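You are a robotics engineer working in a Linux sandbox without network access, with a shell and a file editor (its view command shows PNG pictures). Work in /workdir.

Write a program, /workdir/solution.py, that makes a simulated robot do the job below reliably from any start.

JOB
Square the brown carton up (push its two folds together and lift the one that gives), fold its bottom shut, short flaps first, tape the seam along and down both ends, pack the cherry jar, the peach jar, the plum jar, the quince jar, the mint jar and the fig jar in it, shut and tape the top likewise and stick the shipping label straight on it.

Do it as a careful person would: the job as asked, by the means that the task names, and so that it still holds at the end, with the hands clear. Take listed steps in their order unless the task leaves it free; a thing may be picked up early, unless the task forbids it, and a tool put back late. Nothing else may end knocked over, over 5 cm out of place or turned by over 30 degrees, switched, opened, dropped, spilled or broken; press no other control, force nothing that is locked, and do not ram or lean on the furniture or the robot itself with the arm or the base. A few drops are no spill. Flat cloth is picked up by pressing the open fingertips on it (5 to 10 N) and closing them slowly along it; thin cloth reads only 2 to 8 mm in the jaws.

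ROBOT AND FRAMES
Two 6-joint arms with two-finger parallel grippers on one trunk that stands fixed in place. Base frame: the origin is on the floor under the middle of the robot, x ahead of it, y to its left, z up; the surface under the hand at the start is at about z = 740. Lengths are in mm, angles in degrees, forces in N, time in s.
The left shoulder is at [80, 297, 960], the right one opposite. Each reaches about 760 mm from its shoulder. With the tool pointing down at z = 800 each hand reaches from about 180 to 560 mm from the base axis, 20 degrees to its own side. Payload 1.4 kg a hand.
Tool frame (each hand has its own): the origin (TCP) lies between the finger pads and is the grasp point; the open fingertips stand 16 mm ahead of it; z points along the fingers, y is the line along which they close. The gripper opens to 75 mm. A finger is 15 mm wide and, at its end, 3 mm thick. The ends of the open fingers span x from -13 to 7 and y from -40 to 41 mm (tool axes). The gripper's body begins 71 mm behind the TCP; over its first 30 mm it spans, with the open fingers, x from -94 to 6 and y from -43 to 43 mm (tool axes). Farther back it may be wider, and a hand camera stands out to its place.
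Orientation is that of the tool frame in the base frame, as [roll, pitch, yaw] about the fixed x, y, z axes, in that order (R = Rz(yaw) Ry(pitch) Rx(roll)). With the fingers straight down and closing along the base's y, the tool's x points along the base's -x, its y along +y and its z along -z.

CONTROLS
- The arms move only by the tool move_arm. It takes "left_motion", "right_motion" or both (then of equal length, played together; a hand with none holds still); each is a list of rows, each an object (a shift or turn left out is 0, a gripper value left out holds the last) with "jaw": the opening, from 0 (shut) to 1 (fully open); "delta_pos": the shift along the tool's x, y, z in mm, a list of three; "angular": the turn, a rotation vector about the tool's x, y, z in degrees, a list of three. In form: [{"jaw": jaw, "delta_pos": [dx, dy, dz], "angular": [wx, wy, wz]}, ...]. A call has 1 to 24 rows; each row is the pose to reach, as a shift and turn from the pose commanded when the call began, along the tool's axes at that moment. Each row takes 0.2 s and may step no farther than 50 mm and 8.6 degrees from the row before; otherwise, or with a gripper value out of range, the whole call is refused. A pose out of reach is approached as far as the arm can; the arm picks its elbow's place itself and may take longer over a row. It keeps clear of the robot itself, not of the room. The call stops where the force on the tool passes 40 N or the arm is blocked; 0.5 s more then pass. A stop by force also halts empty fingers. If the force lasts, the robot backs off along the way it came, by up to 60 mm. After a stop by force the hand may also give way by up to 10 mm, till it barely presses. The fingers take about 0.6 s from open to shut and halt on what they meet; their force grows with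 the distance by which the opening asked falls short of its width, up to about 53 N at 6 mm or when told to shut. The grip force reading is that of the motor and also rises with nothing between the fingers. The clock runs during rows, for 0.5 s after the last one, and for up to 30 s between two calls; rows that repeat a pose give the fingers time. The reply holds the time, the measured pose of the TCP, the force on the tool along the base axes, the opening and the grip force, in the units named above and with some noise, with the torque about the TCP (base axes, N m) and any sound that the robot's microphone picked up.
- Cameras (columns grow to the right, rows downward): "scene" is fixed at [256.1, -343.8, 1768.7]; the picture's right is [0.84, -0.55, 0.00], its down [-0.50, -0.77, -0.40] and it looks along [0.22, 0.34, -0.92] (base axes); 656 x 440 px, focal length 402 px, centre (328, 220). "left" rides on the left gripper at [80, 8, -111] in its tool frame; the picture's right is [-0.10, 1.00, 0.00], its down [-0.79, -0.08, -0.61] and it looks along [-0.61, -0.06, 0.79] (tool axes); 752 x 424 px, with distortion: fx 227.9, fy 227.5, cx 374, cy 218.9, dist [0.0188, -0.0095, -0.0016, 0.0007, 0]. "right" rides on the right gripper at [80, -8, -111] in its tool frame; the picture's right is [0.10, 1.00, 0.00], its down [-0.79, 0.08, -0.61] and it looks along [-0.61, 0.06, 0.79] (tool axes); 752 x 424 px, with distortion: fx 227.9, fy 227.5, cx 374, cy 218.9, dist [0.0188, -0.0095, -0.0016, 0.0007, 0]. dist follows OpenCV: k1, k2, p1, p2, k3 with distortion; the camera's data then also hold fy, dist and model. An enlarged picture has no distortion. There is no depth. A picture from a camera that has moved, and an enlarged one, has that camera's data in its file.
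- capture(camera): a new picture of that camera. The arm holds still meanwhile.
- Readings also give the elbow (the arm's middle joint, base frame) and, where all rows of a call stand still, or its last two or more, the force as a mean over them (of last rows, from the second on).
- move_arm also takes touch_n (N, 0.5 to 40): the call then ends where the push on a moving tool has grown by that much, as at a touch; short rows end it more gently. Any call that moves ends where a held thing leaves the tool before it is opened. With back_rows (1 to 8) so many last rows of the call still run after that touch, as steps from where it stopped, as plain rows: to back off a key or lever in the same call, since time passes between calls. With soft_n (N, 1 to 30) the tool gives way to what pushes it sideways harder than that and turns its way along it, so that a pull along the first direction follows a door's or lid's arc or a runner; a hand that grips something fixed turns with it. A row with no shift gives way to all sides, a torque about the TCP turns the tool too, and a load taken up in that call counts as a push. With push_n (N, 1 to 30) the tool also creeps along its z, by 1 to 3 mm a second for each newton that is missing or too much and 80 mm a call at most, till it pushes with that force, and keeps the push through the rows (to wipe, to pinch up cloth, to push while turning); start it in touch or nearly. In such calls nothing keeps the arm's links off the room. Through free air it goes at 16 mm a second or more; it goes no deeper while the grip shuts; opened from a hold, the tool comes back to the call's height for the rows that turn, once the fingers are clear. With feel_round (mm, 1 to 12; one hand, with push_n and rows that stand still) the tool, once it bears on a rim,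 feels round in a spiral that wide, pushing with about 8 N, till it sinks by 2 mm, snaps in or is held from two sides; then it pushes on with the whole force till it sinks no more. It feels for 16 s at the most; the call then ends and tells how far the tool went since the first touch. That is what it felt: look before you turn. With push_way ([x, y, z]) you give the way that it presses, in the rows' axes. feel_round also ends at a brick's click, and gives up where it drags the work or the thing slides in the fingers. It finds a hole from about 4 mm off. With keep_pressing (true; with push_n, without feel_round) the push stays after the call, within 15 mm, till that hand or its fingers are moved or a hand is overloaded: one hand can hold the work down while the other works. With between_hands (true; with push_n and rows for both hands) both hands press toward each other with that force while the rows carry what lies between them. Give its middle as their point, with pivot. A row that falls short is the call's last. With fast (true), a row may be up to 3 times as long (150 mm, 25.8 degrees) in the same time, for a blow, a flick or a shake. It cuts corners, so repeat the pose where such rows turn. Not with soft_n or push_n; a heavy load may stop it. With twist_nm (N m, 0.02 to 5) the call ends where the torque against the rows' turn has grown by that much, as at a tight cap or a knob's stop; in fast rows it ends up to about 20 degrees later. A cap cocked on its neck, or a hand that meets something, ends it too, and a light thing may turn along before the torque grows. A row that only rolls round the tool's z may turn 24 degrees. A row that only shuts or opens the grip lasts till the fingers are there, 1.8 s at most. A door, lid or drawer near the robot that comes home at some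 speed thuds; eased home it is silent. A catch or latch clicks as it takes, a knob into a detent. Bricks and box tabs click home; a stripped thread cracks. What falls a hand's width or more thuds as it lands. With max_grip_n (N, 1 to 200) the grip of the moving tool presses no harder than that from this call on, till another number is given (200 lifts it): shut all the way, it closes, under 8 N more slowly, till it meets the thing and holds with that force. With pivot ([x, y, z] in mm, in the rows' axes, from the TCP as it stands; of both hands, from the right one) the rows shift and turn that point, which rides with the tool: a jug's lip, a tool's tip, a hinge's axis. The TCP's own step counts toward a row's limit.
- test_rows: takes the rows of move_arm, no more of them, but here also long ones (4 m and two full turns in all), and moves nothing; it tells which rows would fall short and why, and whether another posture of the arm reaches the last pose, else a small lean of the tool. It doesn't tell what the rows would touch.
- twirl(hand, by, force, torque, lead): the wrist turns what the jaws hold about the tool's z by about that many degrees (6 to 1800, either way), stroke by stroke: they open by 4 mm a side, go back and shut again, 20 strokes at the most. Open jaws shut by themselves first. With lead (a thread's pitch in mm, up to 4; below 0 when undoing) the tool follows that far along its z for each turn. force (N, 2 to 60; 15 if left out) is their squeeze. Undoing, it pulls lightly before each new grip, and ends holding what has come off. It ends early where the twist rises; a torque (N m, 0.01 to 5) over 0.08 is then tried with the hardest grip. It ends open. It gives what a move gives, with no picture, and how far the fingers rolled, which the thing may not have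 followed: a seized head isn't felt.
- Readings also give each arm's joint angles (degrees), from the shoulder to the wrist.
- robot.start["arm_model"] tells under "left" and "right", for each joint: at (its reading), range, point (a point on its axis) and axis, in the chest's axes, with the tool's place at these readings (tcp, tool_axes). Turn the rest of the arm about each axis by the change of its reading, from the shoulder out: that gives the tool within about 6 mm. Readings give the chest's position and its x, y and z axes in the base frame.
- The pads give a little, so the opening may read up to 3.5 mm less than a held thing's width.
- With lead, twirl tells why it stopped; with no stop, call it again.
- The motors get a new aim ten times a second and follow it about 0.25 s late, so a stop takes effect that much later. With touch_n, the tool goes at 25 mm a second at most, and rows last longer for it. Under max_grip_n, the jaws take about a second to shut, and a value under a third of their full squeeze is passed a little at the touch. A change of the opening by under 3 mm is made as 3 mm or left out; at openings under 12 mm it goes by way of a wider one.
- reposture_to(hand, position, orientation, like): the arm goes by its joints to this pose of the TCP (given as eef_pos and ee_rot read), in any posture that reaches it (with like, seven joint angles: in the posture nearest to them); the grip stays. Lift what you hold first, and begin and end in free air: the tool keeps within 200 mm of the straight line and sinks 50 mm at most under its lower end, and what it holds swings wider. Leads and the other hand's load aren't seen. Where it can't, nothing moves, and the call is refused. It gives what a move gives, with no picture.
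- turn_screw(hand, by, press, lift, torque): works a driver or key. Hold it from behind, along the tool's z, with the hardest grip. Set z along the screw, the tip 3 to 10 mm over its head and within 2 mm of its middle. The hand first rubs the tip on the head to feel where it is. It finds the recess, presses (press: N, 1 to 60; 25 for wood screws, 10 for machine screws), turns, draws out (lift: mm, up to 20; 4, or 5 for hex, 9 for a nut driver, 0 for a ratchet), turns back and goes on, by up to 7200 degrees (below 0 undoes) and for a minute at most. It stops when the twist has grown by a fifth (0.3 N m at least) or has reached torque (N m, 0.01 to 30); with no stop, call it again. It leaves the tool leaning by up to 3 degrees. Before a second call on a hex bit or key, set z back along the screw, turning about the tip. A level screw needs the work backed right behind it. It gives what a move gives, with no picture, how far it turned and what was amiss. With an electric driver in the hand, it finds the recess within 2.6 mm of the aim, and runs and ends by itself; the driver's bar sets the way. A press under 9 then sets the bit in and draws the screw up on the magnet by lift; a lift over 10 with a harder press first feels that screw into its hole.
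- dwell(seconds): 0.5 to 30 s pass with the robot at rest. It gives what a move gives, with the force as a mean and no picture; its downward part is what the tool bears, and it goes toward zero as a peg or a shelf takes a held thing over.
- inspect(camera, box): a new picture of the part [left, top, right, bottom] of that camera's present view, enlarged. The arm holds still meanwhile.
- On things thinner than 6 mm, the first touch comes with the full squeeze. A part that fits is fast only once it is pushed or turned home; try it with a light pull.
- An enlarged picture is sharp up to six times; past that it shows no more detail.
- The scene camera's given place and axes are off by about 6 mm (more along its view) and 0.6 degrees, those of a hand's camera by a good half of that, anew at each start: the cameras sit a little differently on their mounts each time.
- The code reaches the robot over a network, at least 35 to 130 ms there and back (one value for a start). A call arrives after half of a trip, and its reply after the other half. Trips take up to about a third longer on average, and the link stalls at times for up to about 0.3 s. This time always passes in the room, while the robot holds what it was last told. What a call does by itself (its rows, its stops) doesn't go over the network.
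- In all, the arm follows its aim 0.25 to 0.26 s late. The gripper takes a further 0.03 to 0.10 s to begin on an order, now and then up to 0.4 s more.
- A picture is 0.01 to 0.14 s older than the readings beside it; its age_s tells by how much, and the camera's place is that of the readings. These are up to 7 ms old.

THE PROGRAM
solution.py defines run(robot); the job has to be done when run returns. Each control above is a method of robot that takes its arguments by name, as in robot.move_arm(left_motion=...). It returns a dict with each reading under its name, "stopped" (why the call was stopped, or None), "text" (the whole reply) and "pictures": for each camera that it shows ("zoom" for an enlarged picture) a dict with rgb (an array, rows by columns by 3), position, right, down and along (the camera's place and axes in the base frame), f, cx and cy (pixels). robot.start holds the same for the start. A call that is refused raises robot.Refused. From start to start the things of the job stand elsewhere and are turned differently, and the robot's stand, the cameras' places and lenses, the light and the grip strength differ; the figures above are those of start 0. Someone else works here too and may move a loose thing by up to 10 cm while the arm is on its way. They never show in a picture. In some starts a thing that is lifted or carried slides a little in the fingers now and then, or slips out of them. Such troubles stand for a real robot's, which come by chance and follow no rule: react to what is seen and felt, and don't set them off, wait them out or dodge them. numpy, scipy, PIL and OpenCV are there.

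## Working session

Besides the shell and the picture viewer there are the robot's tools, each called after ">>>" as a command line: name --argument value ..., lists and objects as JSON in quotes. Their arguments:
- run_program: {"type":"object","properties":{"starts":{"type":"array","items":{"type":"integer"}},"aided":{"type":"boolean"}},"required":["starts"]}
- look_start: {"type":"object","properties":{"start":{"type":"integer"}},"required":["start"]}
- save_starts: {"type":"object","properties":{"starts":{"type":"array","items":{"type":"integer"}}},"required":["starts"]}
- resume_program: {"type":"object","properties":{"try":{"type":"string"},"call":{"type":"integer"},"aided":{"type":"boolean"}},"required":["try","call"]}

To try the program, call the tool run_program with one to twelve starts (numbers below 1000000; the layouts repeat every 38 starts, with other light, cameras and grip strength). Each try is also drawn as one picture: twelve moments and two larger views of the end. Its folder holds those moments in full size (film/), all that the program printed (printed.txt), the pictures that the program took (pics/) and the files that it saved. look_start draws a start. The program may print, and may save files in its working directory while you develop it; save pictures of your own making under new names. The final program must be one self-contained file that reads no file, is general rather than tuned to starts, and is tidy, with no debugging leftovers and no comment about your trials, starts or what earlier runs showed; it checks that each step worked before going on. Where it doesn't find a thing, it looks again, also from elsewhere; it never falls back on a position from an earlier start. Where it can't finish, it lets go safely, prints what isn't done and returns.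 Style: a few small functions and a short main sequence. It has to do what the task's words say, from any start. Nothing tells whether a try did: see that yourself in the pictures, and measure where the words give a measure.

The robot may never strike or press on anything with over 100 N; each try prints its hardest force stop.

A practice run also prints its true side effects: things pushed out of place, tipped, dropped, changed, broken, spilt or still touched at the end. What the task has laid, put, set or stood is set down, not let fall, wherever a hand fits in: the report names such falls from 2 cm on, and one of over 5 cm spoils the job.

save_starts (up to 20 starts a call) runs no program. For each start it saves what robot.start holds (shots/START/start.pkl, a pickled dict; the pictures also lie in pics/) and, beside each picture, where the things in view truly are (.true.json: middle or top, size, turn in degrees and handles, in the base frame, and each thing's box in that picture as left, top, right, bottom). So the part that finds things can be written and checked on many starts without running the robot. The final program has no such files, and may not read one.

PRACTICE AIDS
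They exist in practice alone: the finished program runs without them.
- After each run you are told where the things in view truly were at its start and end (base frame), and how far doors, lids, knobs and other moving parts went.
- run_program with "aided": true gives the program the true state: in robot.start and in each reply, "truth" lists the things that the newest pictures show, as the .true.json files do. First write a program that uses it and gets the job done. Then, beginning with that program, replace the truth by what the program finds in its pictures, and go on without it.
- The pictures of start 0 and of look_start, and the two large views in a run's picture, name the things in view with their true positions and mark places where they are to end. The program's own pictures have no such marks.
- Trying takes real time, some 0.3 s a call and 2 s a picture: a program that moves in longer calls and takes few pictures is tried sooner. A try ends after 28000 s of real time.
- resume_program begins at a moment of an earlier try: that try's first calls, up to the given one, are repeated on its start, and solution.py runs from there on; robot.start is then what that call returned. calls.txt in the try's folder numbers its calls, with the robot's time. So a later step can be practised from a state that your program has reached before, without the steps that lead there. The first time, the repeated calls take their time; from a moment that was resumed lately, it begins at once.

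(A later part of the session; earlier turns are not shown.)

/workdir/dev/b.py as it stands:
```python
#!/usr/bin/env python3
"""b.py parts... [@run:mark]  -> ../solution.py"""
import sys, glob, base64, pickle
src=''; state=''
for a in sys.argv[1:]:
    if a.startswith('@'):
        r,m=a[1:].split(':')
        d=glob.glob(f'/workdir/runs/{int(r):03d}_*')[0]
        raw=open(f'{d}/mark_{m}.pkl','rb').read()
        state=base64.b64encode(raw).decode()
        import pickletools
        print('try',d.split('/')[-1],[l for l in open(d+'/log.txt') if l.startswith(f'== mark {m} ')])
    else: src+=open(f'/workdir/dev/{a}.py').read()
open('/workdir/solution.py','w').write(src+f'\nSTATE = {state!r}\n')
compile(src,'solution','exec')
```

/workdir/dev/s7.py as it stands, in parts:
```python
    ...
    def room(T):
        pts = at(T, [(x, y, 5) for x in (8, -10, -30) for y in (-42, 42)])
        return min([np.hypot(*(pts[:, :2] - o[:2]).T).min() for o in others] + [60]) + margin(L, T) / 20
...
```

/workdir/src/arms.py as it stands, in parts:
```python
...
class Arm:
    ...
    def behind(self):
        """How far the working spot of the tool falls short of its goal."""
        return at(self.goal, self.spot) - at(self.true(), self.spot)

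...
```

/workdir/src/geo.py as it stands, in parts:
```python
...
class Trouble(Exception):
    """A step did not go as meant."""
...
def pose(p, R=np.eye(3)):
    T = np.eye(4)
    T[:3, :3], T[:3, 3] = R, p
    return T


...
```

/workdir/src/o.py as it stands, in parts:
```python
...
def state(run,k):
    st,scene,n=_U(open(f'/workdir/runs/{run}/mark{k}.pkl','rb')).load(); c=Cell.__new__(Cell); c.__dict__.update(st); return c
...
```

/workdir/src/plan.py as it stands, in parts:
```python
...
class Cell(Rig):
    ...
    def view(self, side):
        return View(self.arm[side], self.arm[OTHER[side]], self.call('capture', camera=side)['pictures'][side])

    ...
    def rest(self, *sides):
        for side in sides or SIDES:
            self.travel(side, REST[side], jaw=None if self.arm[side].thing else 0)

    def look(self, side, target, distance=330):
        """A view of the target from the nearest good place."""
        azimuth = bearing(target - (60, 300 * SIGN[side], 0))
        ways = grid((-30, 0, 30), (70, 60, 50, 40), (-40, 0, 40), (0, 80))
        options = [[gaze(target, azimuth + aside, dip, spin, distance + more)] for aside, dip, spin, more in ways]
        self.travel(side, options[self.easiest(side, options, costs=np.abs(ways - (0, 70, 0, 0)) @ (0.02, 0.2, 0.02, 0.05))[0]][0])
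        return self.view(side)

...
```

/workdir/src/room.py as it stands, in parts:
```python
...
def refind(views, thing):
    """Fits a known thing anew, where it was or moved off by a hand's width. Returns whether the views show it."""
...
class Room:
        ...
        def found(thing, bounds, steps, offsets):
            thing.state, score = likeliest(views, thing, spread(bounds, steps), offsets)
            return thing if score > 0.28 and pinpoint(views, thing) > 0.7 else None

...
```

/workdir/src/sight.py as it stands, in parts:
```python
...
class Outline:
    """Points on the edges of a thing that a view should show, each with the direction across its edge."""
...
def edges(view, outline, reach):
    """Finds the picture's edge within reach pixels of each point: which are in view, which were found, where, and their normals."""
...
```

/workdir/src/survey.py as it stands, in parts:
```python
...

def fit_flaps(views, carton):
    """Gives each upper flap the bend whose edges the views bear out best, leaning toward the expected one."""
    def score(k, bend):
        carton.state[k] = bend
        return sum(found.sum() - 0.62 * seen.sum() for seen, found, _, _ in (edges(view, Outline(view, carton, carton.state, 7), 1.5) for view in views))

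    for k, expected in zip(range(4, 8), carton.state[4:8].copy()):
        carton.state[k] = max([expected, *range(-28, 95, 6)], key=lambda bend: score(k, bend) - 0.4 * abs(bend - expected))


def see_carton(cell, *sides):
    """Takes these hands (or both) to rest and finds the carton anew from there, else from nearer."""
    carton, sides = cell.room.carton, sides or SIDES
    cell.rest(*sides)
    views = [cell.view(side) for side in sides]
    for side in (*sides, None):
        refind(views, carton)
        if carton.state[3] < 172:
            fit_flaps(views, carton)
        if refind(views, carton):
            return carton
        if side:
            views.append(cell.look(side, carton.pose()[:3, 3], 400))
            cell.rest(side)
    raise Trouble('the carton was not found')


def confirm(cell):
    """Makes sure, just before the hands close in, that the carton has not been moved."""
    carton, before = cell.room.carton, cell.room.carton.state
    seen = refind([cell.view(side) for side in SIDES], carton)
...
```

```bash
cd /workdir/src; cat fold.py tape.py pack.py main.py
```

```text
# ---------------------------------------------------------------- folding the flaps

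def flap_point(k, bend, off, radius):
    """A point this far off the outer face of flap k when it is bent in."""
    s, c = sincos(bend)
    crease = 111.75 * OUT[k] + 42 * Z if k % 2 else 76.75 * OUT[k] + 46 * Z
    return crease + radius * (c * Z - s * OUT[k]) + (CARD / 2 + 1 + off) * (c * OUT[k] + s * Z)


def on_short(k, bend, off=0):
    R = rot(Y, OUT[k, 0] * np.interp(bend, (0, 90, 150), (38, 35, 20))) @ frame(-Z, OUT[k])
    return held(flap_point(k, bend, off, 52), R, (np.interp(bend, (0, 60, 130), (-10, -2, 7)), 0, 16))


def on_long(k, bend, off=0, along=-50):
    return held(flap_point(k, bend, off, 57) + along * X, rot(X, -OUT[k, 1] * np.interp(bend, (0, 90), (28, 32))) @ rot(Y, -31) @ DOWN)


def on_first_long(k, bend, off=0):
    return on_long(k, bend, off, -70)


def across_shorts(height, reach=55):
    """The fingers' sloping edge lying level over the gap between the short flaps."""
    s, c = sincos(40)
    return held((-reach, 20, height), frame(-s * X - c * Z, Z), (-10, 0, 16))


SHORTS, LONGS = {LEFT: 3, RIGHT: 1}, {LEFT: 2, RIGHT: 0}
SHORT_NEEDS = [(side, T) for side, k in SHORTS.items() for T in (raised(on_short(k, 0, 18), 30), on_short(k, 0, 18), on_short(k, 60), on_short(k, 135))]
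LONG_NEEDS = [(side, on_long(k, bend, off)) for side, k in LONGS.items() for bend, off in ((0, 18), (90, 0))]
FIRST_LONG_NEEDS = [(RIGHT, across_shorts(46)), (RIGHT, across_shorts(130, 30)), (LEFT, on_first_long(0, 0, 18)), (LEFT, on_first_long(0, 90))]


def face_flaps(cell, F, finger, flaps):
    """Brings each hand's fingertips to its flap (flaps: side to k) as that stands."""
    bends = cell.room.carton.state[4:8]
    for side, k in flaps.items():
        cell.travel(side, raised(F @ finger(k, bends[k], 18), 30), jaw=0)
    confirm(cell)
    cell.move({side: [F @ finger(k, bends[k], off) for off in (15, 0)] for side, k in flaps.items()}, step=10)


def fold(cell, F, finger, flaps, bends):
    """Folds the flaps in through these bends, pushing harder or softer as the fingertips trail or lead."""
    forces = {side: max(norm(cell.arm[side].push), 3) for side in flaps}
    for bend in bends:
        s, c = sincos(bend)
        ways = {side: F[:3, :3] @ (-c * OUT[k] - s * Z) for side, k in flaps.items()}
        cell.move({side: F @ finger(k, bend) for side, k in flaps.items()}, step=7, push={side: forces[side] * ways[side] for side in flaps})
        forces = {side: np.clip(forces[side] + 0.4 * cell.arm[side].behind() @ ways[side], 0, 18) for side in flaps}
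    if max(cell.arm[side].behind() @ ways[side] for side in flaps) > 15:
        raise Trouble('a flap jams')


def leave_flaps(cell, F, finger, flaps, bend):
    """Gives the creases time to set, then lets the flaps spring back from this bend."""
    cell.call('dwell', seconds=10)
    rest = 0.64 * (bend - 8.5)
    cell.move({side: [F @ finger(k, b) for b in np.linspace(bend, rest, 4)[1:]] + [F @ finger(k, min(rest - 8, 65), 25)] for side, k in flaps.items()},
              step=12, push=dict.fromkeys(flaps, 0 * Z))
    cell.move({side: raised(cell.goal(side), 50) for side in flaps})
    cell.room.carton.state[4:8][list(flaps.values())] = rest


def check_flaps(cell, flaps, least):
    if see_carton(cell).state[4:8][list(flaps)].min() < least:
        raise Trouble('a flap is not folded')


def fold_shorts(cell, F, bend):
    face_flaps(cell, F, on_short, SHORTS)
    fold(cell, F, on_short, SHORTS, np.linspace(cell.room.carton.state[[5, 7]].min(), bend, 14)[1:])
    leave_flaps(cell, F, on_short, SHORTS, bend)


def fold_bottom_shorts(cell):
    """They are pressed far into the empty carton, so that they stay down by themselves."""
    fold_shorts(cell, bring(cell, SHORT_NEEDS), 138)
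    check_flaps(cell, (1, 3), 70)


def fold_bottom_longs(cell):
    F = bring(cell, LONG_NEEDS + TAPE_NEEDS + list(hugs(cell.room.carton)[0].items()), TAPE_BODY)
    face_flaps(cell, F, on_long, LONGS)
    fold(cell, F, on_long, LONGS, np.linspace(cell.room.carton.state[[4, 6]].min(), 90, 10)[1:])
    leave_flaps(cell, F, on_long, LONGS, 90)
    check_flaps(cell, (0, 2), 35)


def fold_top_shorts(cell):
    """They rise again over the jars, so the right hand holds them down until the first long flap is over them."""
    F, first = bring(cell, SHORT_NEEDS + FIRST_LONG_NEEDS), {LEFT: 0}
    fold_shorts(cell, F, 108)
    check_flaps(cell, (1, 3), 45)
    F = level(cell.room.carton)
    cell.travel(RIGHT, F @ across_shorts(135))
    cell.go(RIGHT, F @ across_shorts(72), step=12)
    cell.arm[RIGHT].spot = vec(-50, 0, -18)
    cell.go(RIGHT, F @ across_shorts(46), step=5, push=-8 * Z)
    face_flaps(cell, F, on_first_long, first)
    fold(cell, F, on_first_long, first, (10, 20, 30, 40))
    cell.go(RIGHT, F @ across_shorts(70), F @ across_shorts(135, 30), push=0 * Z, step=12)
    cell.arm[RIGHT].unload()
    cell.rest(RIGHT)
    fold(cell, F, on_first_long, first, (50, 60, 70, 80, 90))
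    leave_flaps(cell, F, on_first_long, first, 90)
    cell.room.carton.state[[5, 7]] = 88
    check_flaps(cell, (0,), 35)


def fold_top_longs(cell):
    """The right hand presses the first one down, and so holds the carton, while the left one folds the second."""
    F = bring(cell, LONG_NEEDS + TAPE_NEEDS, TAPE_BODY)
    face_flaps(cell, F, on_long, LONGS)
    fold(cell, F, on_long, {RIGHT: 0}, np.linspace(cell.room.carton.state[4], 90, 5)[1:])
    cell.go(RIGHT, push=-18 * Z)
    fold(cell, F, on_long, {LEFT: 2}, np.linspace(cell.room.carton.state[6], 90, 10)[1:])
    leave_flaps(cell, F, on_long, LONGS, 90)
    check_flaps(cell, (0, 2), 35)


# ---------------------------------------------------------------- taping

ROLLER, TOP = vec(104.5, -60, 29), 47.7


def gun_at(x, z, slope, y=0):
    """The gun upright over the seam, with its roller's middle here and its handle rising by slope toward the robot."""
    s, c = sincos(slope)
    return held((x, y, z), frame(-Y, vec(c, 0, -s)), ROLLER)


def astride(bend):
    """The open fingers on both long flaps at this bend: pose and opening."""
    point = flap_point(2, bend, 0, 53)
    return held((-50, 0, point[2]), rot(Y, -20) @ DOWN, (-3, 0, 16)), 2 * point[1]


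BESIDE_SEAM = touching((-50, 55, TOP), rot(X, -35) @ rot(Y, -15) @ DOWN)
TAPE_WAY = [gun_at(*stop) for stop in ((148, 90, 85), (145, -10, 85), (127, 72, 83), (-105, 63, 75), (-128, 63, 48), (-136, 30, 42), (-128.5, -12, 42), (-150, 110, 70))]
TAPE_NEEDS = [(RIGHT, G @ WORK_GRIP) for G in TAPE_WAY] + [(LEFT, astride(90)[0]), (LEFT, raised(astride(50)[0], 30)), (LEFT, BESIDE_SEAM)]
TAPE_BODY = np.vstack([at(G, Gun().outline()) for G in TAPE_WAY[:3]])


def press_seam(cell, F):
    first = min(cell.room.carton.state[[4, 6]].min(), 60)
    T, opening = astride(first)
    cell.travel(LEFT, raised(F @ T, 30), jaw=opening)
    confirm(cell)
    for bend in np.linspace(first, 90, 4):
        T, opening = astride(bend)
        cell.go(LEFT, F @ T, jaw=opening, push=-0.45 * max(bend - 45, 0) * Z, step=6)
    cell.room.carton.state[4:8] = 90


def draw_tape(cell, F):
    """Rolls up the far end, along the seam and down the near end; the left hand makes way once the tape holds the flaps."""
    def roll(*stops, push=(0, 0), step=5):
        cell.go(RIGHT, *[F @ gun_at(*stop) @ cell.arm[RIGHT].grip for stop in stops], push=F[:3, :3] @ (push[0], 0, push[1]), step=step)

    roll((148, 90, 85), (145, -10, 85), step=25)
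    roll((128, -10, 85), push=(-5, 0), step=4)
    roll((128, 48, 85), push=(-5, 2), step=8)
    roll((127, 71, 83), push=(0, 3))
    roll((104, 67, 83))
    roll((96, 63, 83), push=(0, -8))
    cell.lift(25, LEFT)
    cell.go(LEFT, raised(F @ BESIDE_SEAM, 40), jaw=0)
    cell.press({LEFT: F @ BESIDE_SEAM}, {LEFT: -12 * Z})
    roll((-105, 63, 75), push=(0, -5), step=10)
    roll((-113, 63, 55), push=(0, -2), step=8)
    roll((-128, 63, 48), (-136, 50, 42), (-136, 30, 42), step=8)
    roll((-128.5, 30, 42), push=(3, 0))
    roll((-128.5, -12, 42), push=(3, 0))
    roll((-140, -5, 45), (-145, 30, 50), (-150, 70, 60), (-150, 110, 70), step=8)
    roll((-100, 130, 70, -60), (-60, 130, 70, -120), step=12)


def tape_seam(cell):
    F = bring(cell, TAPE_NEEDS, TAPE_BODY, 1)
    take_gun(cell, [WORK_GRIP])
    cell.arm[RIGHT].spot = at(inv(cell.arm[RIGHT].grip), ROLLER)
    cell.travel(RIGHT, F @ gun_at(140, 130, 80, -110) @ cell.arm[RIGHT].grip)
    press_seam(cell, F)
    draw_tape(cell, F)
    cell.lift(50, LEFT)
    cell.rest(LEFT)
    put(cell, RIGHT, cell.room.gun.state)
    check_flaps(cell, (0, 2), 75)


# ---------------------------------------------------------------- packing

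SLOTS = [(row, end) for row in (1, -1) for end in (1, -1, 0)]


def into_slot(row, end, up=0, back=0):
    """The tool with a jar in a slot. A jar at an end goes in leaning, so that the hand clears the short flap, and rocks upright."""
    return pose((end * (45 - back), 39 * row, up - 39.7 - 4 * (end == 0)), rot(Y, -15 * end)) @ pose((25 * end, 0, 55), frame(-Z, row * Y))


def way_in(row, end):
    over = [pose((35 * end, 39 * row, height), rot(Y, -lean) @ frame(-Z, row * Y)) for height, lean in ((192, 14), (115, 4 + 6 * end))]
    return over + [into_slot(row, end, 25, 12), into_slot(row, end, 8)]


PACK_NEEDS = [(LEFT, T) for slot in SLOTS for T in way_in(*slot)]


def pack_jar(cell, row, end):
    F, room = bring(cell, PACK_NEEDS, enough=2 if cell.room.packed else 7), cell.room
    jar = max(room.jars, key=lambda jar: min(jar_grip(cell, LEFT, jar, (0,))[1], 9) - jar.state[1] / 200)
    take(cell, LEFT, jar, lambda: jar_grip(cell, LEFT, jar, (0,))[0])
    way = [F @ T for T in way_in(row, end)]
    cell.travel(LEFT, way[0])
    confirm(cell)
    cell.go(LEFT, *way[1:], step=15)
    cell.go(LEFT, F @ into_slot(row, end, -1), step=4)
    cell.release(LEFT, (*at(F, (70 * end, 39 * row, 0))[:2], 0), 73 if end else 57)
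    room.jars.remove(jar)
    room.packed.append(jar)
    cell.go(LEFT, F @ into_slot(row, end, 30), step=10)
    cell.go(LEFT, F @ into_slot(row, end, 45, 15), way[1], way[0])
    see_carton(cell)


def pack_jars(cell):
    while cell.room.jars:
        pack_jar(cell, *SLOTS[len(cell.room.packed)])


# ---------------------------------------------------------------- labelling

def nip(x, z, skew, y=0):
    """The fingertips here, pointing along x and 30 degrees down, to hold the label's end by its faces."""
    return held((x, y, z), rot(Y, 30) @ rot(Z, skew) @ frame(X, -Y))


def laying(skew):
    """The way that lays the drooping label on the flap, from its far end on."""
    return [nip(x, TOP + height, skew, -42) for x, height in ((0, 90), (-6, 68), (-22, 45), (-31, 28), (-39, 6))]


def dab(x, height=0):
    return touching((x, -38, TOP + height), rot(X, 20) @ rot(Y, -25) @ DOWN)


def peel_label(cell, skew):
    label = cell.room.label
    if not refind([cell.look(RIGHT, at(label.pose(), (0, 0, 75)), 260)], label):
        raise Trouble('the label is not on its feeder')
    L = label.pose()
    cell.travel(RIGHT, L @ nip(-87, 82, skew), jaw=30)
    cell.go(RIGHT, L @ nip(-40, 75, skew), step=8)
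    cell.go(RIGHT, L @ nip(-37, 85, skew), step=4)
    cell.grip(RIGHT, 0)
    cell.go(RIGHT, L @ nip(-35, 115, skew), step=5)
    cell.go(RIGHT, L @ nip(-32, 155, skew), L @ nip(-45, 200, skew), step=10)


def stick_label(cell):
    label, skews = cell.room.label, (-15, 0, 15, 30)
    options = [[label.pose() @ nip(x, z, skew) for x, z in ((-87, 82), (-37, 85), (-32, 155), (-45, 200))] for skew in skews]
    skew = skews[cell.easiest(RIGHT, options, [label], 30, np.abs(vec(*skews) - 25) / 15, 8)[0]]
    F = bring(cell, [(RIGHT, T) for T in laying(skew) + [nip(-100, TOP + 60, skew, -42), dab(38), dab(-38)]], enough=4)
    peel_label(cell, skew)
    way = [F @ T for T in laying(skew)]
    cell.go(RIGHT, *sweep(RIGHT, cell.goal(RIGHT), raised(way[0], 30)), way[0])
    cell.go(RIGHT, *way[1:], step=4)
    cell.go(RIGHT, F @ nip(-41, TOP + 12, skew, -42), jaw=12, hold=2)
    cell.go(RIGHT, F @ nip(-53, TOP + 18, skew, -42), F @ nip(-76, TOP + 26, skew, -42), step=4)
    cell.go(RIGHT, F @ nip(-100, TOP + 60, skew, -42), step=15)
    cell.travel(RIGHT, F @ dab(38, 40), jaw=0)
    for x in (38, 0, -38):
        cell.press({RIGHT: [F @ dab(x, 20), F @ dab(x)]}, {RIGHT: -10 * Z})
        cell.lift(20, RIGHT)
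    cell.rest()


# ---------------------------------------------------------------- the job

STEPS = [survey, clear_jars, park_gun, square_up, fold_bottom_shorts, fold_bottom_longs, tape_seam, turn_over,
         pack_jars, fold_top_shorts, fold_top_longs, tape_seam, return_gun, stick_label]


def back_off(cell, side):
    """Lets a hand's push go, and takes the hand out of the work."""
    arm = cell.arm[side]
    ways = [raised(arm.true() @ pose((0, 0, -back)), up) for back, up in ((10, 60), (40, 30), (50, 0), (0, 0))]
    with suppress(Trouble):
        cell.go(side, arm.true(), push=0 * Z, jaw=None if arm.thing or arm.width < 1 else arm.width + 20, hold=2)
        cell.go(side, max(ways, key=lambda T: min(margin(side, T), 2)), step=15)


def recover(cell):
    """Gets both hands clear and empty, and finds out where what they held now is."""
    lost = {side: arm.thing for side, arm in cell.arm.items() if arm.thing and abs(arm.width - arm.thing.width) > 8}
    for side in lost:
        T = cell.arm[side].true() @ inv(cell.arm[side].grip)
        cell.release(side, (*T[:2, 3], bearing(T[:3, 0])), 40)
    for side in SIDES:
        back_off(cell, side)
    for side, arm in cell.arm.items():
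        if side in lost:
            locate(cell, side, lost[side])
        elif isinstance(arm.thing, Jar):
            store_jar(cell, side)
        elif arm.thing:
            put(cell, side, arm.thing.state)
        arm.unload()
    see_carton(cell)


def attempt(cell, step, tries=4):
    """Does a step; after a trouble it clears up and tries again."""
    for k in range(tries):
        try:
            if k:
                recover(cell)
            return step(cell)
        except Trouble as trouble:
            print(f'{step.__name__}: {trouble}')
    raise Trouble(step.__name__)


def run(robot):
    cell = Cell(robot)
    for step in STEPS:
        attempt(cell, step)
```

```bash
cd /workdir/src; cat dev.py b.py x2.py w.py l.sh m.py v.py o.py e ed.py
```

```text
# ======== dev wrapper
import pickle, base64, sys, traceback, types, zlib, io, time as _time
np.set_printoptions(precision=1, suppress=True, linewidth=220)
TRIES = 4; D = types.SimpleNamespace(n=0, now={}, scene=None, shots=0, cell=None)
def log(*a):
    t = ' '.join(str(x) for x in a)
    for _ in range(3): t = t.replace('. ', ' ').replace('.]', ']').replace('  ', ' ').replace('[ ', '[')
    with open('log.txt', 'a') as f: f.write(t + '\n')
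def truth(): return {t['name'].replace('brown carton ', ''): t for t in D.now.get('truth', [])}
_call = Rig.call
def _c(self, name, **a):
    D.n += 1
    r = _call(self, name, **a)
    D.now.update({k: v for k, v in r.items() if k != 'pictures'})
    if 'heard' in r.get('text', ''):
        h = r['text'][r['text'].index('heard'):].split('\n')[0]
        if 'rip' not in h or 'snap' in h: log(f'   [{D.n}] {h[:90]}')
    if r.get('stopped') or 'out of reach' in r.get('text', ''): log(f'   [{D.n}] STOP', (r['stopped'] or '')[:85], [l[:200] for l in r['text'].split('\n') if 'reach' in l])
    return r
Rig.call = _c
def show(tag='', sides=SIDES):
    out = f'   [{D.n}] {tag}'
    for s in sides:
        A = D.cell.arm[s]; T = A.true(); d = gap(A.goal, T); d[:3] = -A.behind()
        out += f' | {s[0]} {at(T, A.spot).round()} off {d[:3].round()} P{A.force().round()} w{A.width}'
    log(out)
def snap(name, P=None, r=230, cam='scene'):
    if P is None: p = D.cell.call('capture', camera=cam)['pictures'][cam]
    else:
        sc = D.scene; d = np.asarray(P, float) - sc['position']; z = d @ sc['along']
        u, v, h = sc['cx'] + sc['f'] * (d @ sc['right']) / z, sc['cy'] + sc['f'] * (d @ sc['down']) / z, r * sc['f'] / z
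        p = D.cell.call('inspect', camera='scene', box=[int(x) for x in (max(0, u - 1.49 * h), max(0, v - h), min(655, u + 1.49 * h), min(439, v + h))])['pictures']['zoom']
    cv2.imwrite(f'{name}.jpg', p['rgb'][:, :, ::-1])
NOM = {'left wall': (111.5,0,0), 'right wall': (-111.5,0,0), 'front wall': (0,-76.5,0), 'back wall': (0,76.5,0)}
for _w in list(NOM):
    for _e, _s in (('top', 1), ('bottom', -1)): NOM[_w.split()[0] + f' {_e} flap'] = NOM[_w][:2] + (_s * (42 if _w[0] in 'lr' else 46),)
def box(name):
    c = D.cell.room.carton; snap(name, vec(*c.state[:2], 830)); t = truth(); out = ''
    if 'brown carton' in t: t['front wall'] = t['brown carton']
    ks = [k for k in NOM if k in t]
    if len(ks) > 3 and c.state[3] < 172:
        a = np.array([NOM[k] for k in ks], float); b = np.array([t[k]['pivot' if 'flap' in k else 'centre'] for k in ks])
        Rm = Rotation.align_vectors(b - b.mean(0), a - a.mean(0))[0].as_matrix(); p = b.mean(0) - Rm @ a.mean(0)
        out = f'true {p.round()} az {wrapped(bearing(Rm[:, 1]) - 90 + 45, 180) - 45:.0f} up {Rm[2, 2]:.2f}'
    log(f'   [{D.n}] {name}', 'est', c.state[:8].round(), out, ' '.join(sorted(''.join(w[0] for w in k.split()) + ':%.0f' % v['now'] for k, v in t.items() if 'now' in v)))
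_view = Cell.view
def _v(self, side):
    v = _view(self, side); D.views = (getattr(D, 'views', []) + [v])[-4:]; return v
Cell.view = _v
def dump_views(name):
    for k, v in enumerate(getattr(D, 'views', [])):
        im = np.clip(v.rgb[:, :, ::-1] * np.where(v.clear, 1, .6)[..., None], 0, 255).astype(np.uint8)
        for t in D.cell.room.things():
            o = Outline(v, t, t.state, 7)
            if o.shown.any():
                u, z = v.project(o.points)
                for j in np.flatnonzero(o.shown & (z > 20)): cv2.circle(im, tuple(np.clip(u[j], -9, 2000).round().astype(int).tolist()), 1, (0, 255, 0) if o.rim[j] else (255, 255, 0), -1)
        cv2.imwrite(f'{name}{k}.jpg', im)
class _P(pickle.Pickler):
    def persistent_id(self, o):
        return o.__name__ if isinstance(o, type) and o.__name__ in globals() and globals()[o.__name__] is o and o.__module__ == Cell.__module__ else None
class _U(pickle.Unpickler):
    def persistent_load(self, n): return globals()[n]
def mark(k):
    f = io.BytesIO(); _P(f).dump(({a: b for a, b in D.cell.__dict__.items() if a != 'robot'}, D.scene, D.n)); open(f'mark{k}.pkl', 'wb').write(f.getvalue())
_best = Cell.best_place
def _b(self, spots, *a, **k):
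    r = _best(self, spots, *a, **k); D.plans = getattr(D, 'plans', []) + [(len(spots) == 1, r)]; return r
Cell.best_place = _b
def _wrap(name, before=None, after=None):
    f = globals()[name]
    def g(*a, **k):
        if before: before(*a, **k)
        r = f(*a, **k)
        if after: after(r, *a, **k)
        return r
    g.__name__ = name; globals()[name] = g
_wrap('plan_shift', after=lambda r, *a, **k: log('   shift', list(r[0]), 'to', r[1][-1][:2, 3].round(), round(bearing(r[1][-1][:3, 0])), 'ease %.0f' % r[2]))
_wrap('bring', after=lambda r, *a, **k: log('   at', D.cell.room.carton.state[:3].round(), 'ease %.0f' % [p for p in D.plans if p[0]][-1][1][1]))
_wrap('put', before=lambda cell, side, place: log('   put', cell.arm[side].thing.name, side[0], cell.arm[side].thing.state.round(), '->', np.round(place), 'w', cell.arm[side].width))
def _trouble(cell):
    e = sys.exc_info(); D.k = getattr(D, 'k', 0) + 1
    log('TROUBLE', D.k, str(e[1])[:50], ' < '.join(f'{f.name}:{f.lineno}' for f in traceback.extract_tb(e[2])[:0:-1] if f.name not in ('g', '_m', 'move', 'go', 'grip', 'press'))); show(); box(f'tr{D.k}'); dump_views(f'v{D.k}_')
    any(w in str(e[1]) for w in ('jar', 'gun', 'held', 'label')) and log('   truth', {k.split()[0 if 'jar' in k else -1]: np.round(v['centre']).tolist() for k, v in truth().items() if ('jar' in k or 'gun' in k or 'label' in k) and 'centre' in v})
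def print(*a): _trouble(D.cell) if sys.exc_info()[0] else log(*a)
def run(robot):
    cell = D.cell = Cell(robot); first = 0
    if STATE and robot.start['time_s'] > 1:
        sts = [(k, *_U(io.BytesIO(zlib.decompress(base64.b64decode(b)))).load()) for k, b in STATE.values()]
        first, st, D.scene, D.n = min(sts, key=lambda e: sum(norm(gap(e[1]['arm'][s].reading, cell.arm[s].reading)) for s in SIDES)); cell.__dict__.update(st)
    else: D.scene = {k: v for k, v in robot.start['pictures']['scene'].items() if k != 'rgb'}
    for k, step in list(enumerate(STEPS))[first:LAST + 1]:
        mark(k); t0 = _time.process_time(); log(f'== {k} {step.__name__} call {D.n} t {D.now.get("time_s", 0):.0f}')
        try:
            step = globals()[step.__name__]
            attempt(cell, step, TRIES)
        except Exception as e:
            log('FAILED', repr(e), ' < '.join(f'{f.name}:{f.lineno}' for f in traceback.extract_tb(sys.exc_info()[2])[:0:-1])); show(); box('fail'); mark(99); return
        if k > 2: box(f's{k}')
        if k == 0: r = cell.room; log('   c', r.carton.state[:3].round(), 'b', r.board and r.board.state.round(), 'g', r.gun.state.round(), 'l', r.label.state.round(), 'edge', round(400 - r.inland(vec(400, 0, 0))), [j.state[:2].round().tolist() for j in r.jars])
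    mark(LAST + 1); log(f'== {LAST + 1} end call {D.n} t {D.now.get("time_s", 0):.0f}')
#!/usr/bin/env python3
"""b.py final | b.py LAST [RUN_startN:step] [extra.py ...]"""
import sys,base64,zlib,re
P='geo arms sight things room plan survey fetch shift square fold tape pack main'.split()
src=''.join(open(f'/workdir/src/{p}.py').read() for p in P)
if sys.argv[1]!='final':
    st={}; extra=''
    for a in sys.argv[2:]:
        if ':' in a:
            run,k=a.split(':'); st[a]=(int(k),base64.b64encode(zlib.compress(open(f'/workdir/runs/{run}/mark{k}.pkl','rb').read())).decode())
            print(run,re.findall(rf'== {k} \w+ call \d+',open(f'/workdir/runs/{run}/log.txt').read()))
        else: extra+=open('/workdir/src/'+a).read()
    src+=open('/workdir/src/dev.py').read()+f'\nLAST={int(sys.argv[1])}\nSTATE={st!r}\n'+extra
open('/workdir/solution.py','w').write(src); compile(src,'solution.py','exec'); print(src.count('\n'),'lines')

_go = Rig.move
def _m(self, paths, *a, **k):
    _go(self, paths, *a, **k)
    names = [f.name for f in traceback.extract_stack()]
    w = [f for f in traceback.extract_stack() if f.name in WATCH]
    if w and 'travel' not in names and 'confirm' not in names:
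        tag = f'{w[-1].name[:6]}:{w[-1].lineno}'
        if w[-1].name in HAND and list(paths) == [RIGHT]:
            cv2.imwrite(f'h{D.n:04d}.jpg', self.call('inspect', camera='right', box=[290, 130, 480, 260])['pictures']['zoom']['rgb'][:, :, ::-1])
        if w[-1].name in SNAP:
            snap(f'm{D.n:04d}', vec(*self.room.carton.state[:2], 800)); t = truth()
            tag += ' ' + ' '.join(sorted(''.join(w[0] for w in k.split()) + ':%.0f' % v['now'] for k, v in t.items() if 'now' in v and 1.0 < abs(v['now']) < 177 and abs(v['now'] - 2) > .5))
        show(tag, list(paths))
Rig.move = _m
WATCH = SNAP = HAND = ()
TRIES=3; WATCH=('pack_jar','fold_top_shorts','fold_top_longs'); SNAP=()
#!/bin/bash
for d in /workdir/runs/$1*; do echo "#### $(basename $d)"; grep -vE "${2:-^$}" $d/log.txt | cut -c1-${3:-230}; done
#!/usr/bin/env python3
"""m.py cols scale run/name ... (globs) -> pics/a.png"""
import sys,glob,cv2,numpy as np
fs=[f for a in sys.argv[3:] for f in sorted(glob.glob('/workdir/runs/'+a+('' if '.' in a else '.jpg')))]; c=int(sys.argv[1]); s=float(sys.argv[2]); ims=[]
for f in fs:
    i=cv2.imread(f); h,w=int(440*s),int(700*s); k=min(h/i.shape[0],w/i.shape[1]); i=cv2.resize(i,None,fx=k,fy=k,interpolation=cv2.INTER_AREA)[:h,:w]
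    o=np.zeros((h,w,3),np.uint8); o[:i.shape[0],:i.shape[1]]=i; cv2.putText(o,f[14:-4].replace('start',''),(3,13),0,.45,(0,255,255),1); ims.append(o)
while len(ims)%c: ims.append(ims[0]*0)
cv2.imwrite('/workdir/pics/a.png',np.vstack([np.hstack(ims[i:i+c]) for i in range(0,len(ims),c)]))
#!/usr/bin/env python3
"""v.py RUN cols zoom x0,y0,x1,y1 names...: hand pictures turned upright"""
import sys,glob,cv2,numpy as np
run=glob.glob('/workdir/runs/'+sys.argv[1]+'*')[0]; c=int(sys.argv[2]); z=float(sys.argv[3]); x0,y0,x1,y1=map(int,sys.argv[4].split(',')); ims=[]
for n in sys.argv[5:]:
    f=glob.glob(f'{run}/pics/{n}_*.png')[0]; i=cv2.imread(f)[y0:y1,x0:x1][::-1,::-1]; i=cv2.resize(np.clip(i*(115/i.mean()),0,255).astype(np.uint8),None,fx=z,fy=z,interpolation=cv2.INTER_CUBIC); cv2.putText(i,n,(3,13),0,.5,(0,255,255),1); ims.append(i)
while len(ims)%c: ims.append(ims[0]*0)
cv2.imwrite('/workdir/pics/a.png',np.vstack([np.hstack(ims[i:i+c]) for i in range(0,len(ims),c)]))
"""offline: from o import *; cell = state('060_start0', 3)"""
import pickle, io, glob, json, time, types
_P='geo arms sight things room plan survey fetch shift square fold tape pack main'.split()
exec(compile(''.join(open(f'/workdir/src/{p}.py').read() for p in _P),'sol','exec'))
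np.set_printoptions(precision=1, suppress=True, linewidth=220)
class _U(pickle.Unpickler):
    def persistent_load(self, n): return globals()[n]
def state(run,k):
    st,scene,n=_U(open(f'/workdir/runs/{run}/mark{k}.pkl','rb')).load(); c=Cell.__new__(Cell); c.__dict__.update(st); return c
def views_of(run,k=1):
    c=state(run,k); out=[]
    first={s:json.load(open(f'/workdir/runs/{run}/pics/000_{s}.json')) for s in SIDES}; c0=state(run,0)
    for f in sorted(glob.glob(f'/workdir/runs/{run}/pics/*.json'))[3:]:
        side=f[f.rindex('_')+1:-5]
        if side not in SIDES: continue
        p=json.load(open(f)); p['rgb']=cv2.imread(f[:-4]+'png')[:,:,::-1]; p={a:np.array(b) if isinstance(b,list) else b for a,b in p.items()}
        cam=lambda p: pose(p['position'],frame(vec(*p['along']),vec(*p['right'])))
        a=c.arm[side]; a.reading=a.told=cam(p)@inv(inv(c0.arm[side].reading)@cam(first[side])); a.angles=joints(side,a.reading); a.width=0
        o=c.arm[OTHER[side]]; o.reading=o.told=REST[o.side]; o.angles=joints(o.side,o.reading)
        v=View(a,o,p); v.name=f[f.rindex('/')+1:-5]; out.append(v)
    return c,out
def mont(ims,cols,sc=1):
    ims=[cv2.resize(i,None,fx=sc,fy=sc,interpolation=cv2.INTER_AREA) for i in ims]
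    while len(ims)%cols: ims.append(ims[0]*0)
    cv2.imwrite('/workdir/pics/a.png',np.vstack([np.hstack(ims[i:i+cols]) for i in range(0,len(ims),cols)]))
def bgr(v): return np.clip(v.rgb[:,:,::-1]*np.where(v.clear,1,.6)[...,None],0,255).astype(np.uint8)
def ortho(v,c,z,r=45,k=1.2):
    n=int(2*r*k); g=grid(np.linspace(r,-r,n),np.linspace(r,-r,n))+c[:2]; u,d=v.project(np.column_stack([g,np.full(len(g),z)]))
    return cv2.remap(bgr(v),u.reshape(n,n,2).astype('f4'),None,cv2.INTER_LINEAR)
def mkview(c,run,name):
    side=name.split('_')[1]; base=f'/workdir/runs/{run}/pics/{name}'
    p=json.load(open(base+'.json')); p['rgb']=cv2.imread(base+'.png')[:,:,::-1]; p={a:np.array(b) if isinstance(b,list) else b for a,b in p.items()}
    cam=lambda p: pose(p['position'],frame(vec(*p['along']),vec(*p['right'])))
    root=run if glob.glob(f'/workdir/runs/{run}/mark0.pkl') else max(r[14:-10] for r in glob.glob('/workdir/runs/*_'+run.split('_')[1]+'/mark0.pkl') if r[14:17]<=run[:3])
    first=json.load(open(f'/workdir/runs/{root}/pics/000_{side}.json')); c0=state(root,0)
    a=c.arm[side]; a.reading=a.told=cam(p)@inv(inv(c0.arm[side].reading)@cam(first)); a.angles=joints(side,a.reading); a.width=0
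    o=c.arm[OTHER[side]]; o.reading=o.told=REST[o.side]; o.angles=joints(o.side,o.reading)
    return View(a,o,p)
def drawn(v,things,crop=None):
    im=bgr(v)
    for t in things:
        o=Outline(v,t,t.state,7); u,z=v.project(o.points)
        for j in np.flatnonzero(o.shown&(z>20)): cv2.circle(im,tuple(np.clip(u[j],-9,2000).round().astype(int).tolist()),0,(0,255,0) if o.rim[j] else (255,255,0),-1)
    if crop:
        u=np.clip(v.project(vec(*things[0].state[:2],850))[0].astype(int),crop,(752-crop,424-crop)); im=im[u[1]-crop:u[1]+crop,u[0]-crop:u[0]+crop]
    return im
#!/bin/bash
cd /workdir/src; (echo 'from ed import *'; cat) | OMP_NUM_THREADS=1 python3 -
def sub(f,a,b,n=1):
    s=open(f).read(); assert a in s,(f,a); open(f,'w').write(s.replace(a,b) if n==0 else s.replace(a,b,n))
def fn(f,name,new):
    """replace def name (top-level or method) by new text"""
    import re
    s=open(f).read(); m=re.search(rf'^( *)def {name}\(.*\n(?:(?:\1 +.*|)\n)*',s,re.M); assert m,(f,name)
    tail=len(m.group(0))-len(m.group(0).rstrip('\n'))
    open(f,'w').write(s[:m.start()]+(new.strip('\n')+'\n'*tail if new else '')+s[m.end():])
```

```bash
cd /workdir/src; ./e <<'E'
fn('survey.py','fit_flaps','''
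def fit_flaps(views, carton):
    """Finds out whether a flap that was folded stands clearly higher than it should."""
    def score(k, bend):
        carton.state[k] = bend
        return sum(found.sum() - 0.62 * seen.sum() for seen, found, _, _ in (edges(view, Outline(view, carton, carton.state, 7), 1.5) for view in views))

    for k, expected in zip(range(4, 8), carton.state[4:8].copy()):
        best = max(np.arange(expected, -10, -4), key=lambda bend: score(k, bend) - 0.4 * (expected - bend)) if expected > 25 else expected
        carton.state[k] = best if best < expected - 15 else expected
''')
fn('survey.py','see_carton','''
def see_carton(cell, *sides):
    """Takes these hands (or both) to rest and finds the carton anew from there, else from nearer."""
    carton, sides = cell.room.carton, sides or SIDES
    cell.rest(*sides)
    views, shape = [cell.view(side) for side in sides], carton.state[3:].copy()
    for side in (*sides, None):
        refind(views, carton)
        carton.state[3:] = shape
        fit_flaps(views, carton)
        bends = carton.state[3:].copy()
        if refind(views, carton):
            carton.seen, carton.state[3:] = carton.state[3:].copy(), bends
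            return carton
        carton.state[3:] = shape
        if side:
            views.append(cell.look(side, carton.pose()[:3, 3], 400))
            cell.rest(side)
    raise Trouble('the carton was not found')
''')
sub('fold.py','''        forces = {side: np.clip(forces[side] + 0.4 * cell.arm[side].behind() @ ways[side], 0, 18) for side in flaps}
''','''        for side, k in flaps.items():
            forces[side] = np.clip(forces[side] + 0.4 * cell.arm[side].behind() @ ways[side], 0, 18)
            cell.room.carton.state[4 + k] = max(cell.room.carton.state[4 + k], 0.6 * (bend - 8.5))
''')
sub('dev.py',"c.state[:8].round(), out,","c.state[:8].round(), np.round(getattr(c, 'seen', [0])[:5]), out,")
E
grep -n "== 1[01]" ../runs/071*/log.txt; sed -n '/== 9/,/== 11/p' ../runs/071*/log.txt | cut -c1-200 | tail -60
```

```text
105:== 10 fold_top_longs call 521 t 1046
138:== 11 tape_seam call 576 t 1161
 [480] fold_t:1516 | l [408 61 872] off [1 5 -3] P[2 -5 -5] w0.0 | r [452 -103 871] off [1 -7 -4] P[-1 6 -4] w0.0
 [481] fold_t:1516 | l [409 55 866] off [1 4 -4] P[2 -3 -4] w0.0 | r [450 -97 863] off [2 -6 -7] P[-1 4 -3] w0.0
 [482] fold_t:1516 | l [410 50 860] off [0 4 -4] P[1 -3 -4] w0.0 | r [448 -94 858] off [1 -7 -6] P[-1 4 -6] w0.0
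 [483] fold_t:1516 | l [411 47 855] off [0 5 -2] P[2 -4 -7] w0.0 | r [448 -90 851] off [1 -8 -7] P[-0 3 -6] w0.0
 [484] fold_t:1516 | l [411 44 849] off [-0 5 -2] P[2 -3 -7] w0.0 | r [447 -89 845] off [1 -9 -5] P[-0 3 -6] w0.0
 [485] fold_t:1516 | l [411 42 842] off [-0 5 -2] P[2 -3 -7] w0.0 | r [447 -88 839] off [1 -10 -5] P[0 3 -5] w0.0
 [486] fold_t:1516 | l [414 40 837] off [2 3 0] P[-0 -1 -6] w0.0 | r [446 -86 835] off [1 -8 -2] P[1 3 -7] w0.0
 [487] fold_t:1516 | l [414 40 830] off [2 3 0] P[-0 0 -6] w0.0 | r [445 -84 829] off [-0 -6 -1] P[1 2 -6] w0.0
 [489] fold_t:1516 | l [403 65 891] off [-1 -0 -1] P[-1 1 3] w0.0 | r [454 -105 892] off [1 1 1] P[-1 -1 3] w0.0
 [490] fold_t:1516 | l [409 63 944] off [5 -2 3] P[-2 1 2] w0.0 | r [455 -105 942] off [2 0 0] P[-1 -0 3] w0.0
 [497] fold_t:1520 | r [430 47 877] off [-1 2 -0] P[1 3 -1] w0.0
 [498] fold_t:1522 | r [445 -7 838] off [-3 4 -4] P[0 -1 -4] w0.0
 [502] fold_t:1523 | l [334 28 903] off [2 -0 1] P[3 -2 -4] w0.0
 [503] fold_t:1524 | l [342 28 902] off [1 -2 0] P[4 -1 -2] w0.0
 [504] fold_t:1524 | l [347 28 898] off [-3 -5 -2] P[5 -1 -3] w0.0
 [505] fold_t:1524 | l [356 31 895] off [-3 -5 -1] P[7 -1 -4] w0.0
 [506] fold_t:1524 | l [365 32 889] off [-2 -6 -1] P[5 1 -4] w0.0
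 [507] fold_t:1525 | r [453 -35 931] off [-1 0 -0] P[-1 -3 5] w0.0
 [510] fold_t:1528 | l [374 34 883] off [0 -6 -1] P[3 1 -4] w0.0
 [511] fold_t:1528 | l [382 35 876] off [2 -7 0] P[2 1 -4] w0.0
 [512] fold_t:1528 | l [387 37 869] off [3 -6 2] P[2 0 -6] w0.0
 [513] fold_t:1528 | l [391 39 860] off [4 -5 2] P[0 1 -5] w0.0
 [514] fold_t:1528 | l [394 40 850] off [5 -4 3] P[-1 2 -5] w0.0
 [516] fold_t:1529 | l [354 35 906] off [1 1 1] P[-3 2 3] w0.0
 [517] fold_t:1529 | l [356 33 960] off [3 -2 5] P[-2 2 1] w0.0
 [521] s9 est [430 -19 -74 90 48 89 4 88] true [431 -26 787] az -74 up 1.00 btf:47 bw:90 ftf:1 ltf:86 lw:90 rbf:90 rtf:87 rw:90
== 10 fold_top_longs call 521 t 1046
 shift ['left'] to [435 -20] -45 ease 9
 [525] fold_t:1536 | l [504 -4 876] off [-2 1 2] P[2 -4 -5] w39.9
 [526] fold_t:1536 | l [510 -5 876] off [4 -0 2] P[-0 -3 -3] w2.4
 [527] fold_t:1536 | l [488 21 876] off [-7 -8 2] P[4 1 -3] w2.4
 [528] fold_t:1536 | l [489 17 877] off [1 -4 1] P[-2 1 1] w2.4
 [529] fold_t:1536 | l [484 18 876] off [-3 -3 -0] P[-0 -0 -0] w29.4
 [530] fold_t:1536 | l [490 15 948] off [2 -6 2] P[-3 2 2] w29.4
 shift ['left', 'right'] to [435 -20] -45 ease 9
 [539] fold_t:1536 | l [484 30 797] off [-0 -0 1] P[1 -2 -1] w0.0 | r [358 -81 795] off [0 -2 -1] P[3 1 -4] w0.0
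 [540] fold_t:1536 | l [484 24 796] off [2 -4 -0] P[-10 -8 2] w0.0 | r [358 -76 790] off [-2 0 -6] P[6 8 5] w0.0
 [541] fold_t:1536 | l [492 34 796] off [0 -3 0] P[-8 -6 2] w0.0 | r [373 -76 790] off [-5 1 -5] P[14 12 -1] w0.0
 [542] fold_t:1536 | l [495 38 797] off [3 1 2] P[0 -0 -1] w0.0 | r [371 -75 790] off [-7 2 -6] P[5 2 -2] w0.0
 [543] fold_t:1536 | l [519 61 798] off [3 -0 2] P[-1 1 1] w0.0 | r [350 -99 794] off [-3 2 -2] P[-1 -1 3] w0.0
 at [434 -23 -46] ease 9
 [553] fold_t:1537 | l [409 23 864] off [-4 -7 16] P[2 -9 -13] w0.0 | r [362 -17 895] off [-0 1 2] P[4 1 -4] w0.0
 [554] fold_t:1538 | r [372 -11 887] off [2 0 2] P[3 2 -4] w0.0
 [555] fold_t:1538 | r [379 -5 876] off [2 1 2] P[3 1 -4] w0.0
 [556] fold_t:1538 | r [384 1 864] off [4 3 3] P[1 0 -4] w0.0
 [557] fold_t:1538 | r [386 4 850] off [4 4 3] P[2 -0 -7] w0.0
 [558] fold_t:1539 | r [382 1 840] off [0 1 -7] P[-4 -3 -9] w0.0
 [559] fold_t:1540 | l [407 21 864] off [-6 -9 16] P[2 -7 -15] w0.0
 [560] fold_t:1540 | l [407 21 861] off [-6 -8 13] P[2 -6 -19] w0.0
 [561] fold_t:1540 | l [408 21 857] off [-5 -9 9] P[1 -3 -19] w0.0
 [562] fold_t:1540 | l [409 24 856] off [-4 -6 8] P[1 -4 -23] w0.0
 [563] fold_t:1540 | l [409 24 856] off [-4 -6 8] P[1 -4 -23] w0.0
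 [564] fold_t:1540 | l [409 23 856] off [-4 -7 8] P[1 -4 -23] w0.0
 [565] fold_t:1540 | l [409 23 856] off [-4 -6 8] P[1 -4 -23] w0.0
 [566] fold_t:1540 | l [409 24 855] off [-4 -6 8] P[1 -4 -23] w0.0
 [567] fold_t:1540 | l [409 23 855] off [-5 -7 8] P[1 -4 -23] w0.0
 [569] fold_t:1541 | l [443 55 905] off [3 -0 -0] P[-1 -0 -0] w0.0 | r [353 -25 905] off [-2 1 -0] P[-0 -1 1] w0.0
 [570] fold_t:1541 | l [444 53 956] off [4 -3 1] P[-2 3 3] w0.0 | r [356 -22 957] off [1 4 2] P[-2 -2 2] w0.0
 [576] s10 est [436 -22 -46 92 54 88 89 86] true [437 -26 787] az -46 up 1.00 bbf:90 btf:51 bw:90 ftf:-1 ltf:87 lw:90 rtf:87 rw:90
== 11 tape_seam call 576 t 1161
```

```bash
cd /workdir/src; echo "TRIES=2; WATCH=('draw_tape','press_seam','stick_label','peel_label'); SNAP=('stick_label','peel_label','draw_tape')" > w.py; ./b.py 13 071_start9:10 x2.py w.py
```

```text
071_start9 ['== 10 fold_top_longs call 521']
1880 lines
```

>>> resume_program --try "071_start9" --call 521 --aided true

```text
start 9: the program ran to its end; ended at 1417 s after 222 calls; force stops 0; side effects: post carton front top is still touched; post tape gun is still touched; picture: runs/072_start9/film.png
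truly, at the start (base frame, mm): brown carton middle [508.0, 115.0, 742.0], turned -87.0 degrees; cherry jar middle [434.0, 298.0, 770.0], turned 159.0 degrees; brown carton inside top [468.0, 113.0, 818.0], turned -87.0 degrees; peach jar middle [330.0, 244.0, 770.0], turned -130.0 degrees; plum jar middle [525.0, 525.0, 770.0], turned -178.0 degrees; quince jar middle [695.0, 195.0, 770.0], turned 15.0 degrees; mint jar middle [350.0, 395.0, 770.0], turned -92.0 degrees; fig jar middle [594.0, 511.0, 770.0], turned -88.0 degrees; shipping label middle [552.0, -402.0, 815.0], turned -97.0 degrees; brown carton back bottom flap middle [433.0, -39.0, 751.0], turned to 0.0 degrees (shut 90.0, open 0.0); brown carton right bottom flap middle [439.0, -74.0, 744.0], turned to -0.0 degrees (shut 90.0, open 0.0); brown carton front bottom flap middle [424.0, 110.0, 742.0], turned to 0.0 degrees (shut 90.0, open 0.0); brown carton left bottom flap middle [426.0, 146.0, 748.0], turned to 0.0 degrees (shut 90.0, open 0.0); brown carton back wall middle [516.0, -35.0, 751.0], turned to 178.0 degrees (shut 90.0, open 0.0); brown carton left wall middle [506.0, 150.0, 748.0], turned to 2.0 degrees (shut 90.0, open 0.0); brown carton back top flap middle [600.0, -30.0, 751.0], turned to 0.0 degrees (shut 90.0, open 0.0)
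truly, at the end (base frame, mm): brown carton middle [479.0, 21.0, 787.0], turned -47.0 degrees; shipping label middle [552.0, -402.0, 815.0], turned -97.0 degrees; brown carton front top flap middle [451.0, -6.0, 833.0], turned to 90.0 degrees (shut 90.0, open 0.0); red tape gun middle [332.0, 44.0, 991.0], turned -63.0 degrees; brown carton left top flap middle [373.0, 21.0, 829.0], turned to 89.7 degrees (shut 90.0, open 0.0); brown carton left wall middle [346.0, 49.0, 787.0], turned to 89.8 degrees (shut 90.0, open 0.0); brown carton back top flap middle [395.0, -59.0, 833.0], turned to 90.0 degrees (shut 90.0, open 0.0); brown carton right top flap middle [474.0, -86.0, 829.0], turned to 89.7 degrees (shut 90.0, open 0.0); brown carton back wall middle [367.0, -85.0, 787.0], turned to 90.2 degrees (shut 90.0, open 0.0); brown carton right bottom flap middle [474.0, -86.0, 745.0], turned to 89.7 degrees (shut 90.0, open 0.0); leaflet middle [841.0, 12.0, 873.0], turned -91.0 degrees
truly, parts that move: brown carton back bottom flap turns from 90 (shut) to 0 (open) degrees: 0 at the start, 0 to 90 on the way, 90 at the end; brown carton right bottom flap turns from 90 (shut) to 0 (open) degrees: -0 at the start, -0 to 89.9 on the way, 89.7 at the end; brown carton front bottom flap turns from 90 (shut) to 0 (open) degrees: 0 at the start, 0 to 90 on the way, 90 at the end; brown carton left bottom flap turns from 90 (shut) to 0 (open) degrees: 0 at the start, 0 to 89.9 on the way, 89.7 at the end; brown carton back wall turns from 90 (shut) to 0 (open) degrees: 178 at the start, 90.2 to 178 on the way, 90.2 at the end; brown carton left wall turns from 90 (shut) to 0 (open) degrees: 2 at the start, 2 to 89.8 on the way, 89.8 at the end; brown carton back top flap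 turns from 90 (shut) to 0 (open) degrees: 0 at the start, -0.7 to 90.3 on the way, 90 at the end; brown carton front top flap turns from 90 (shut) to 0 (open) degrees: 1.2 at the start, -1.8 to 90.2 on the way, 90 at the end
```

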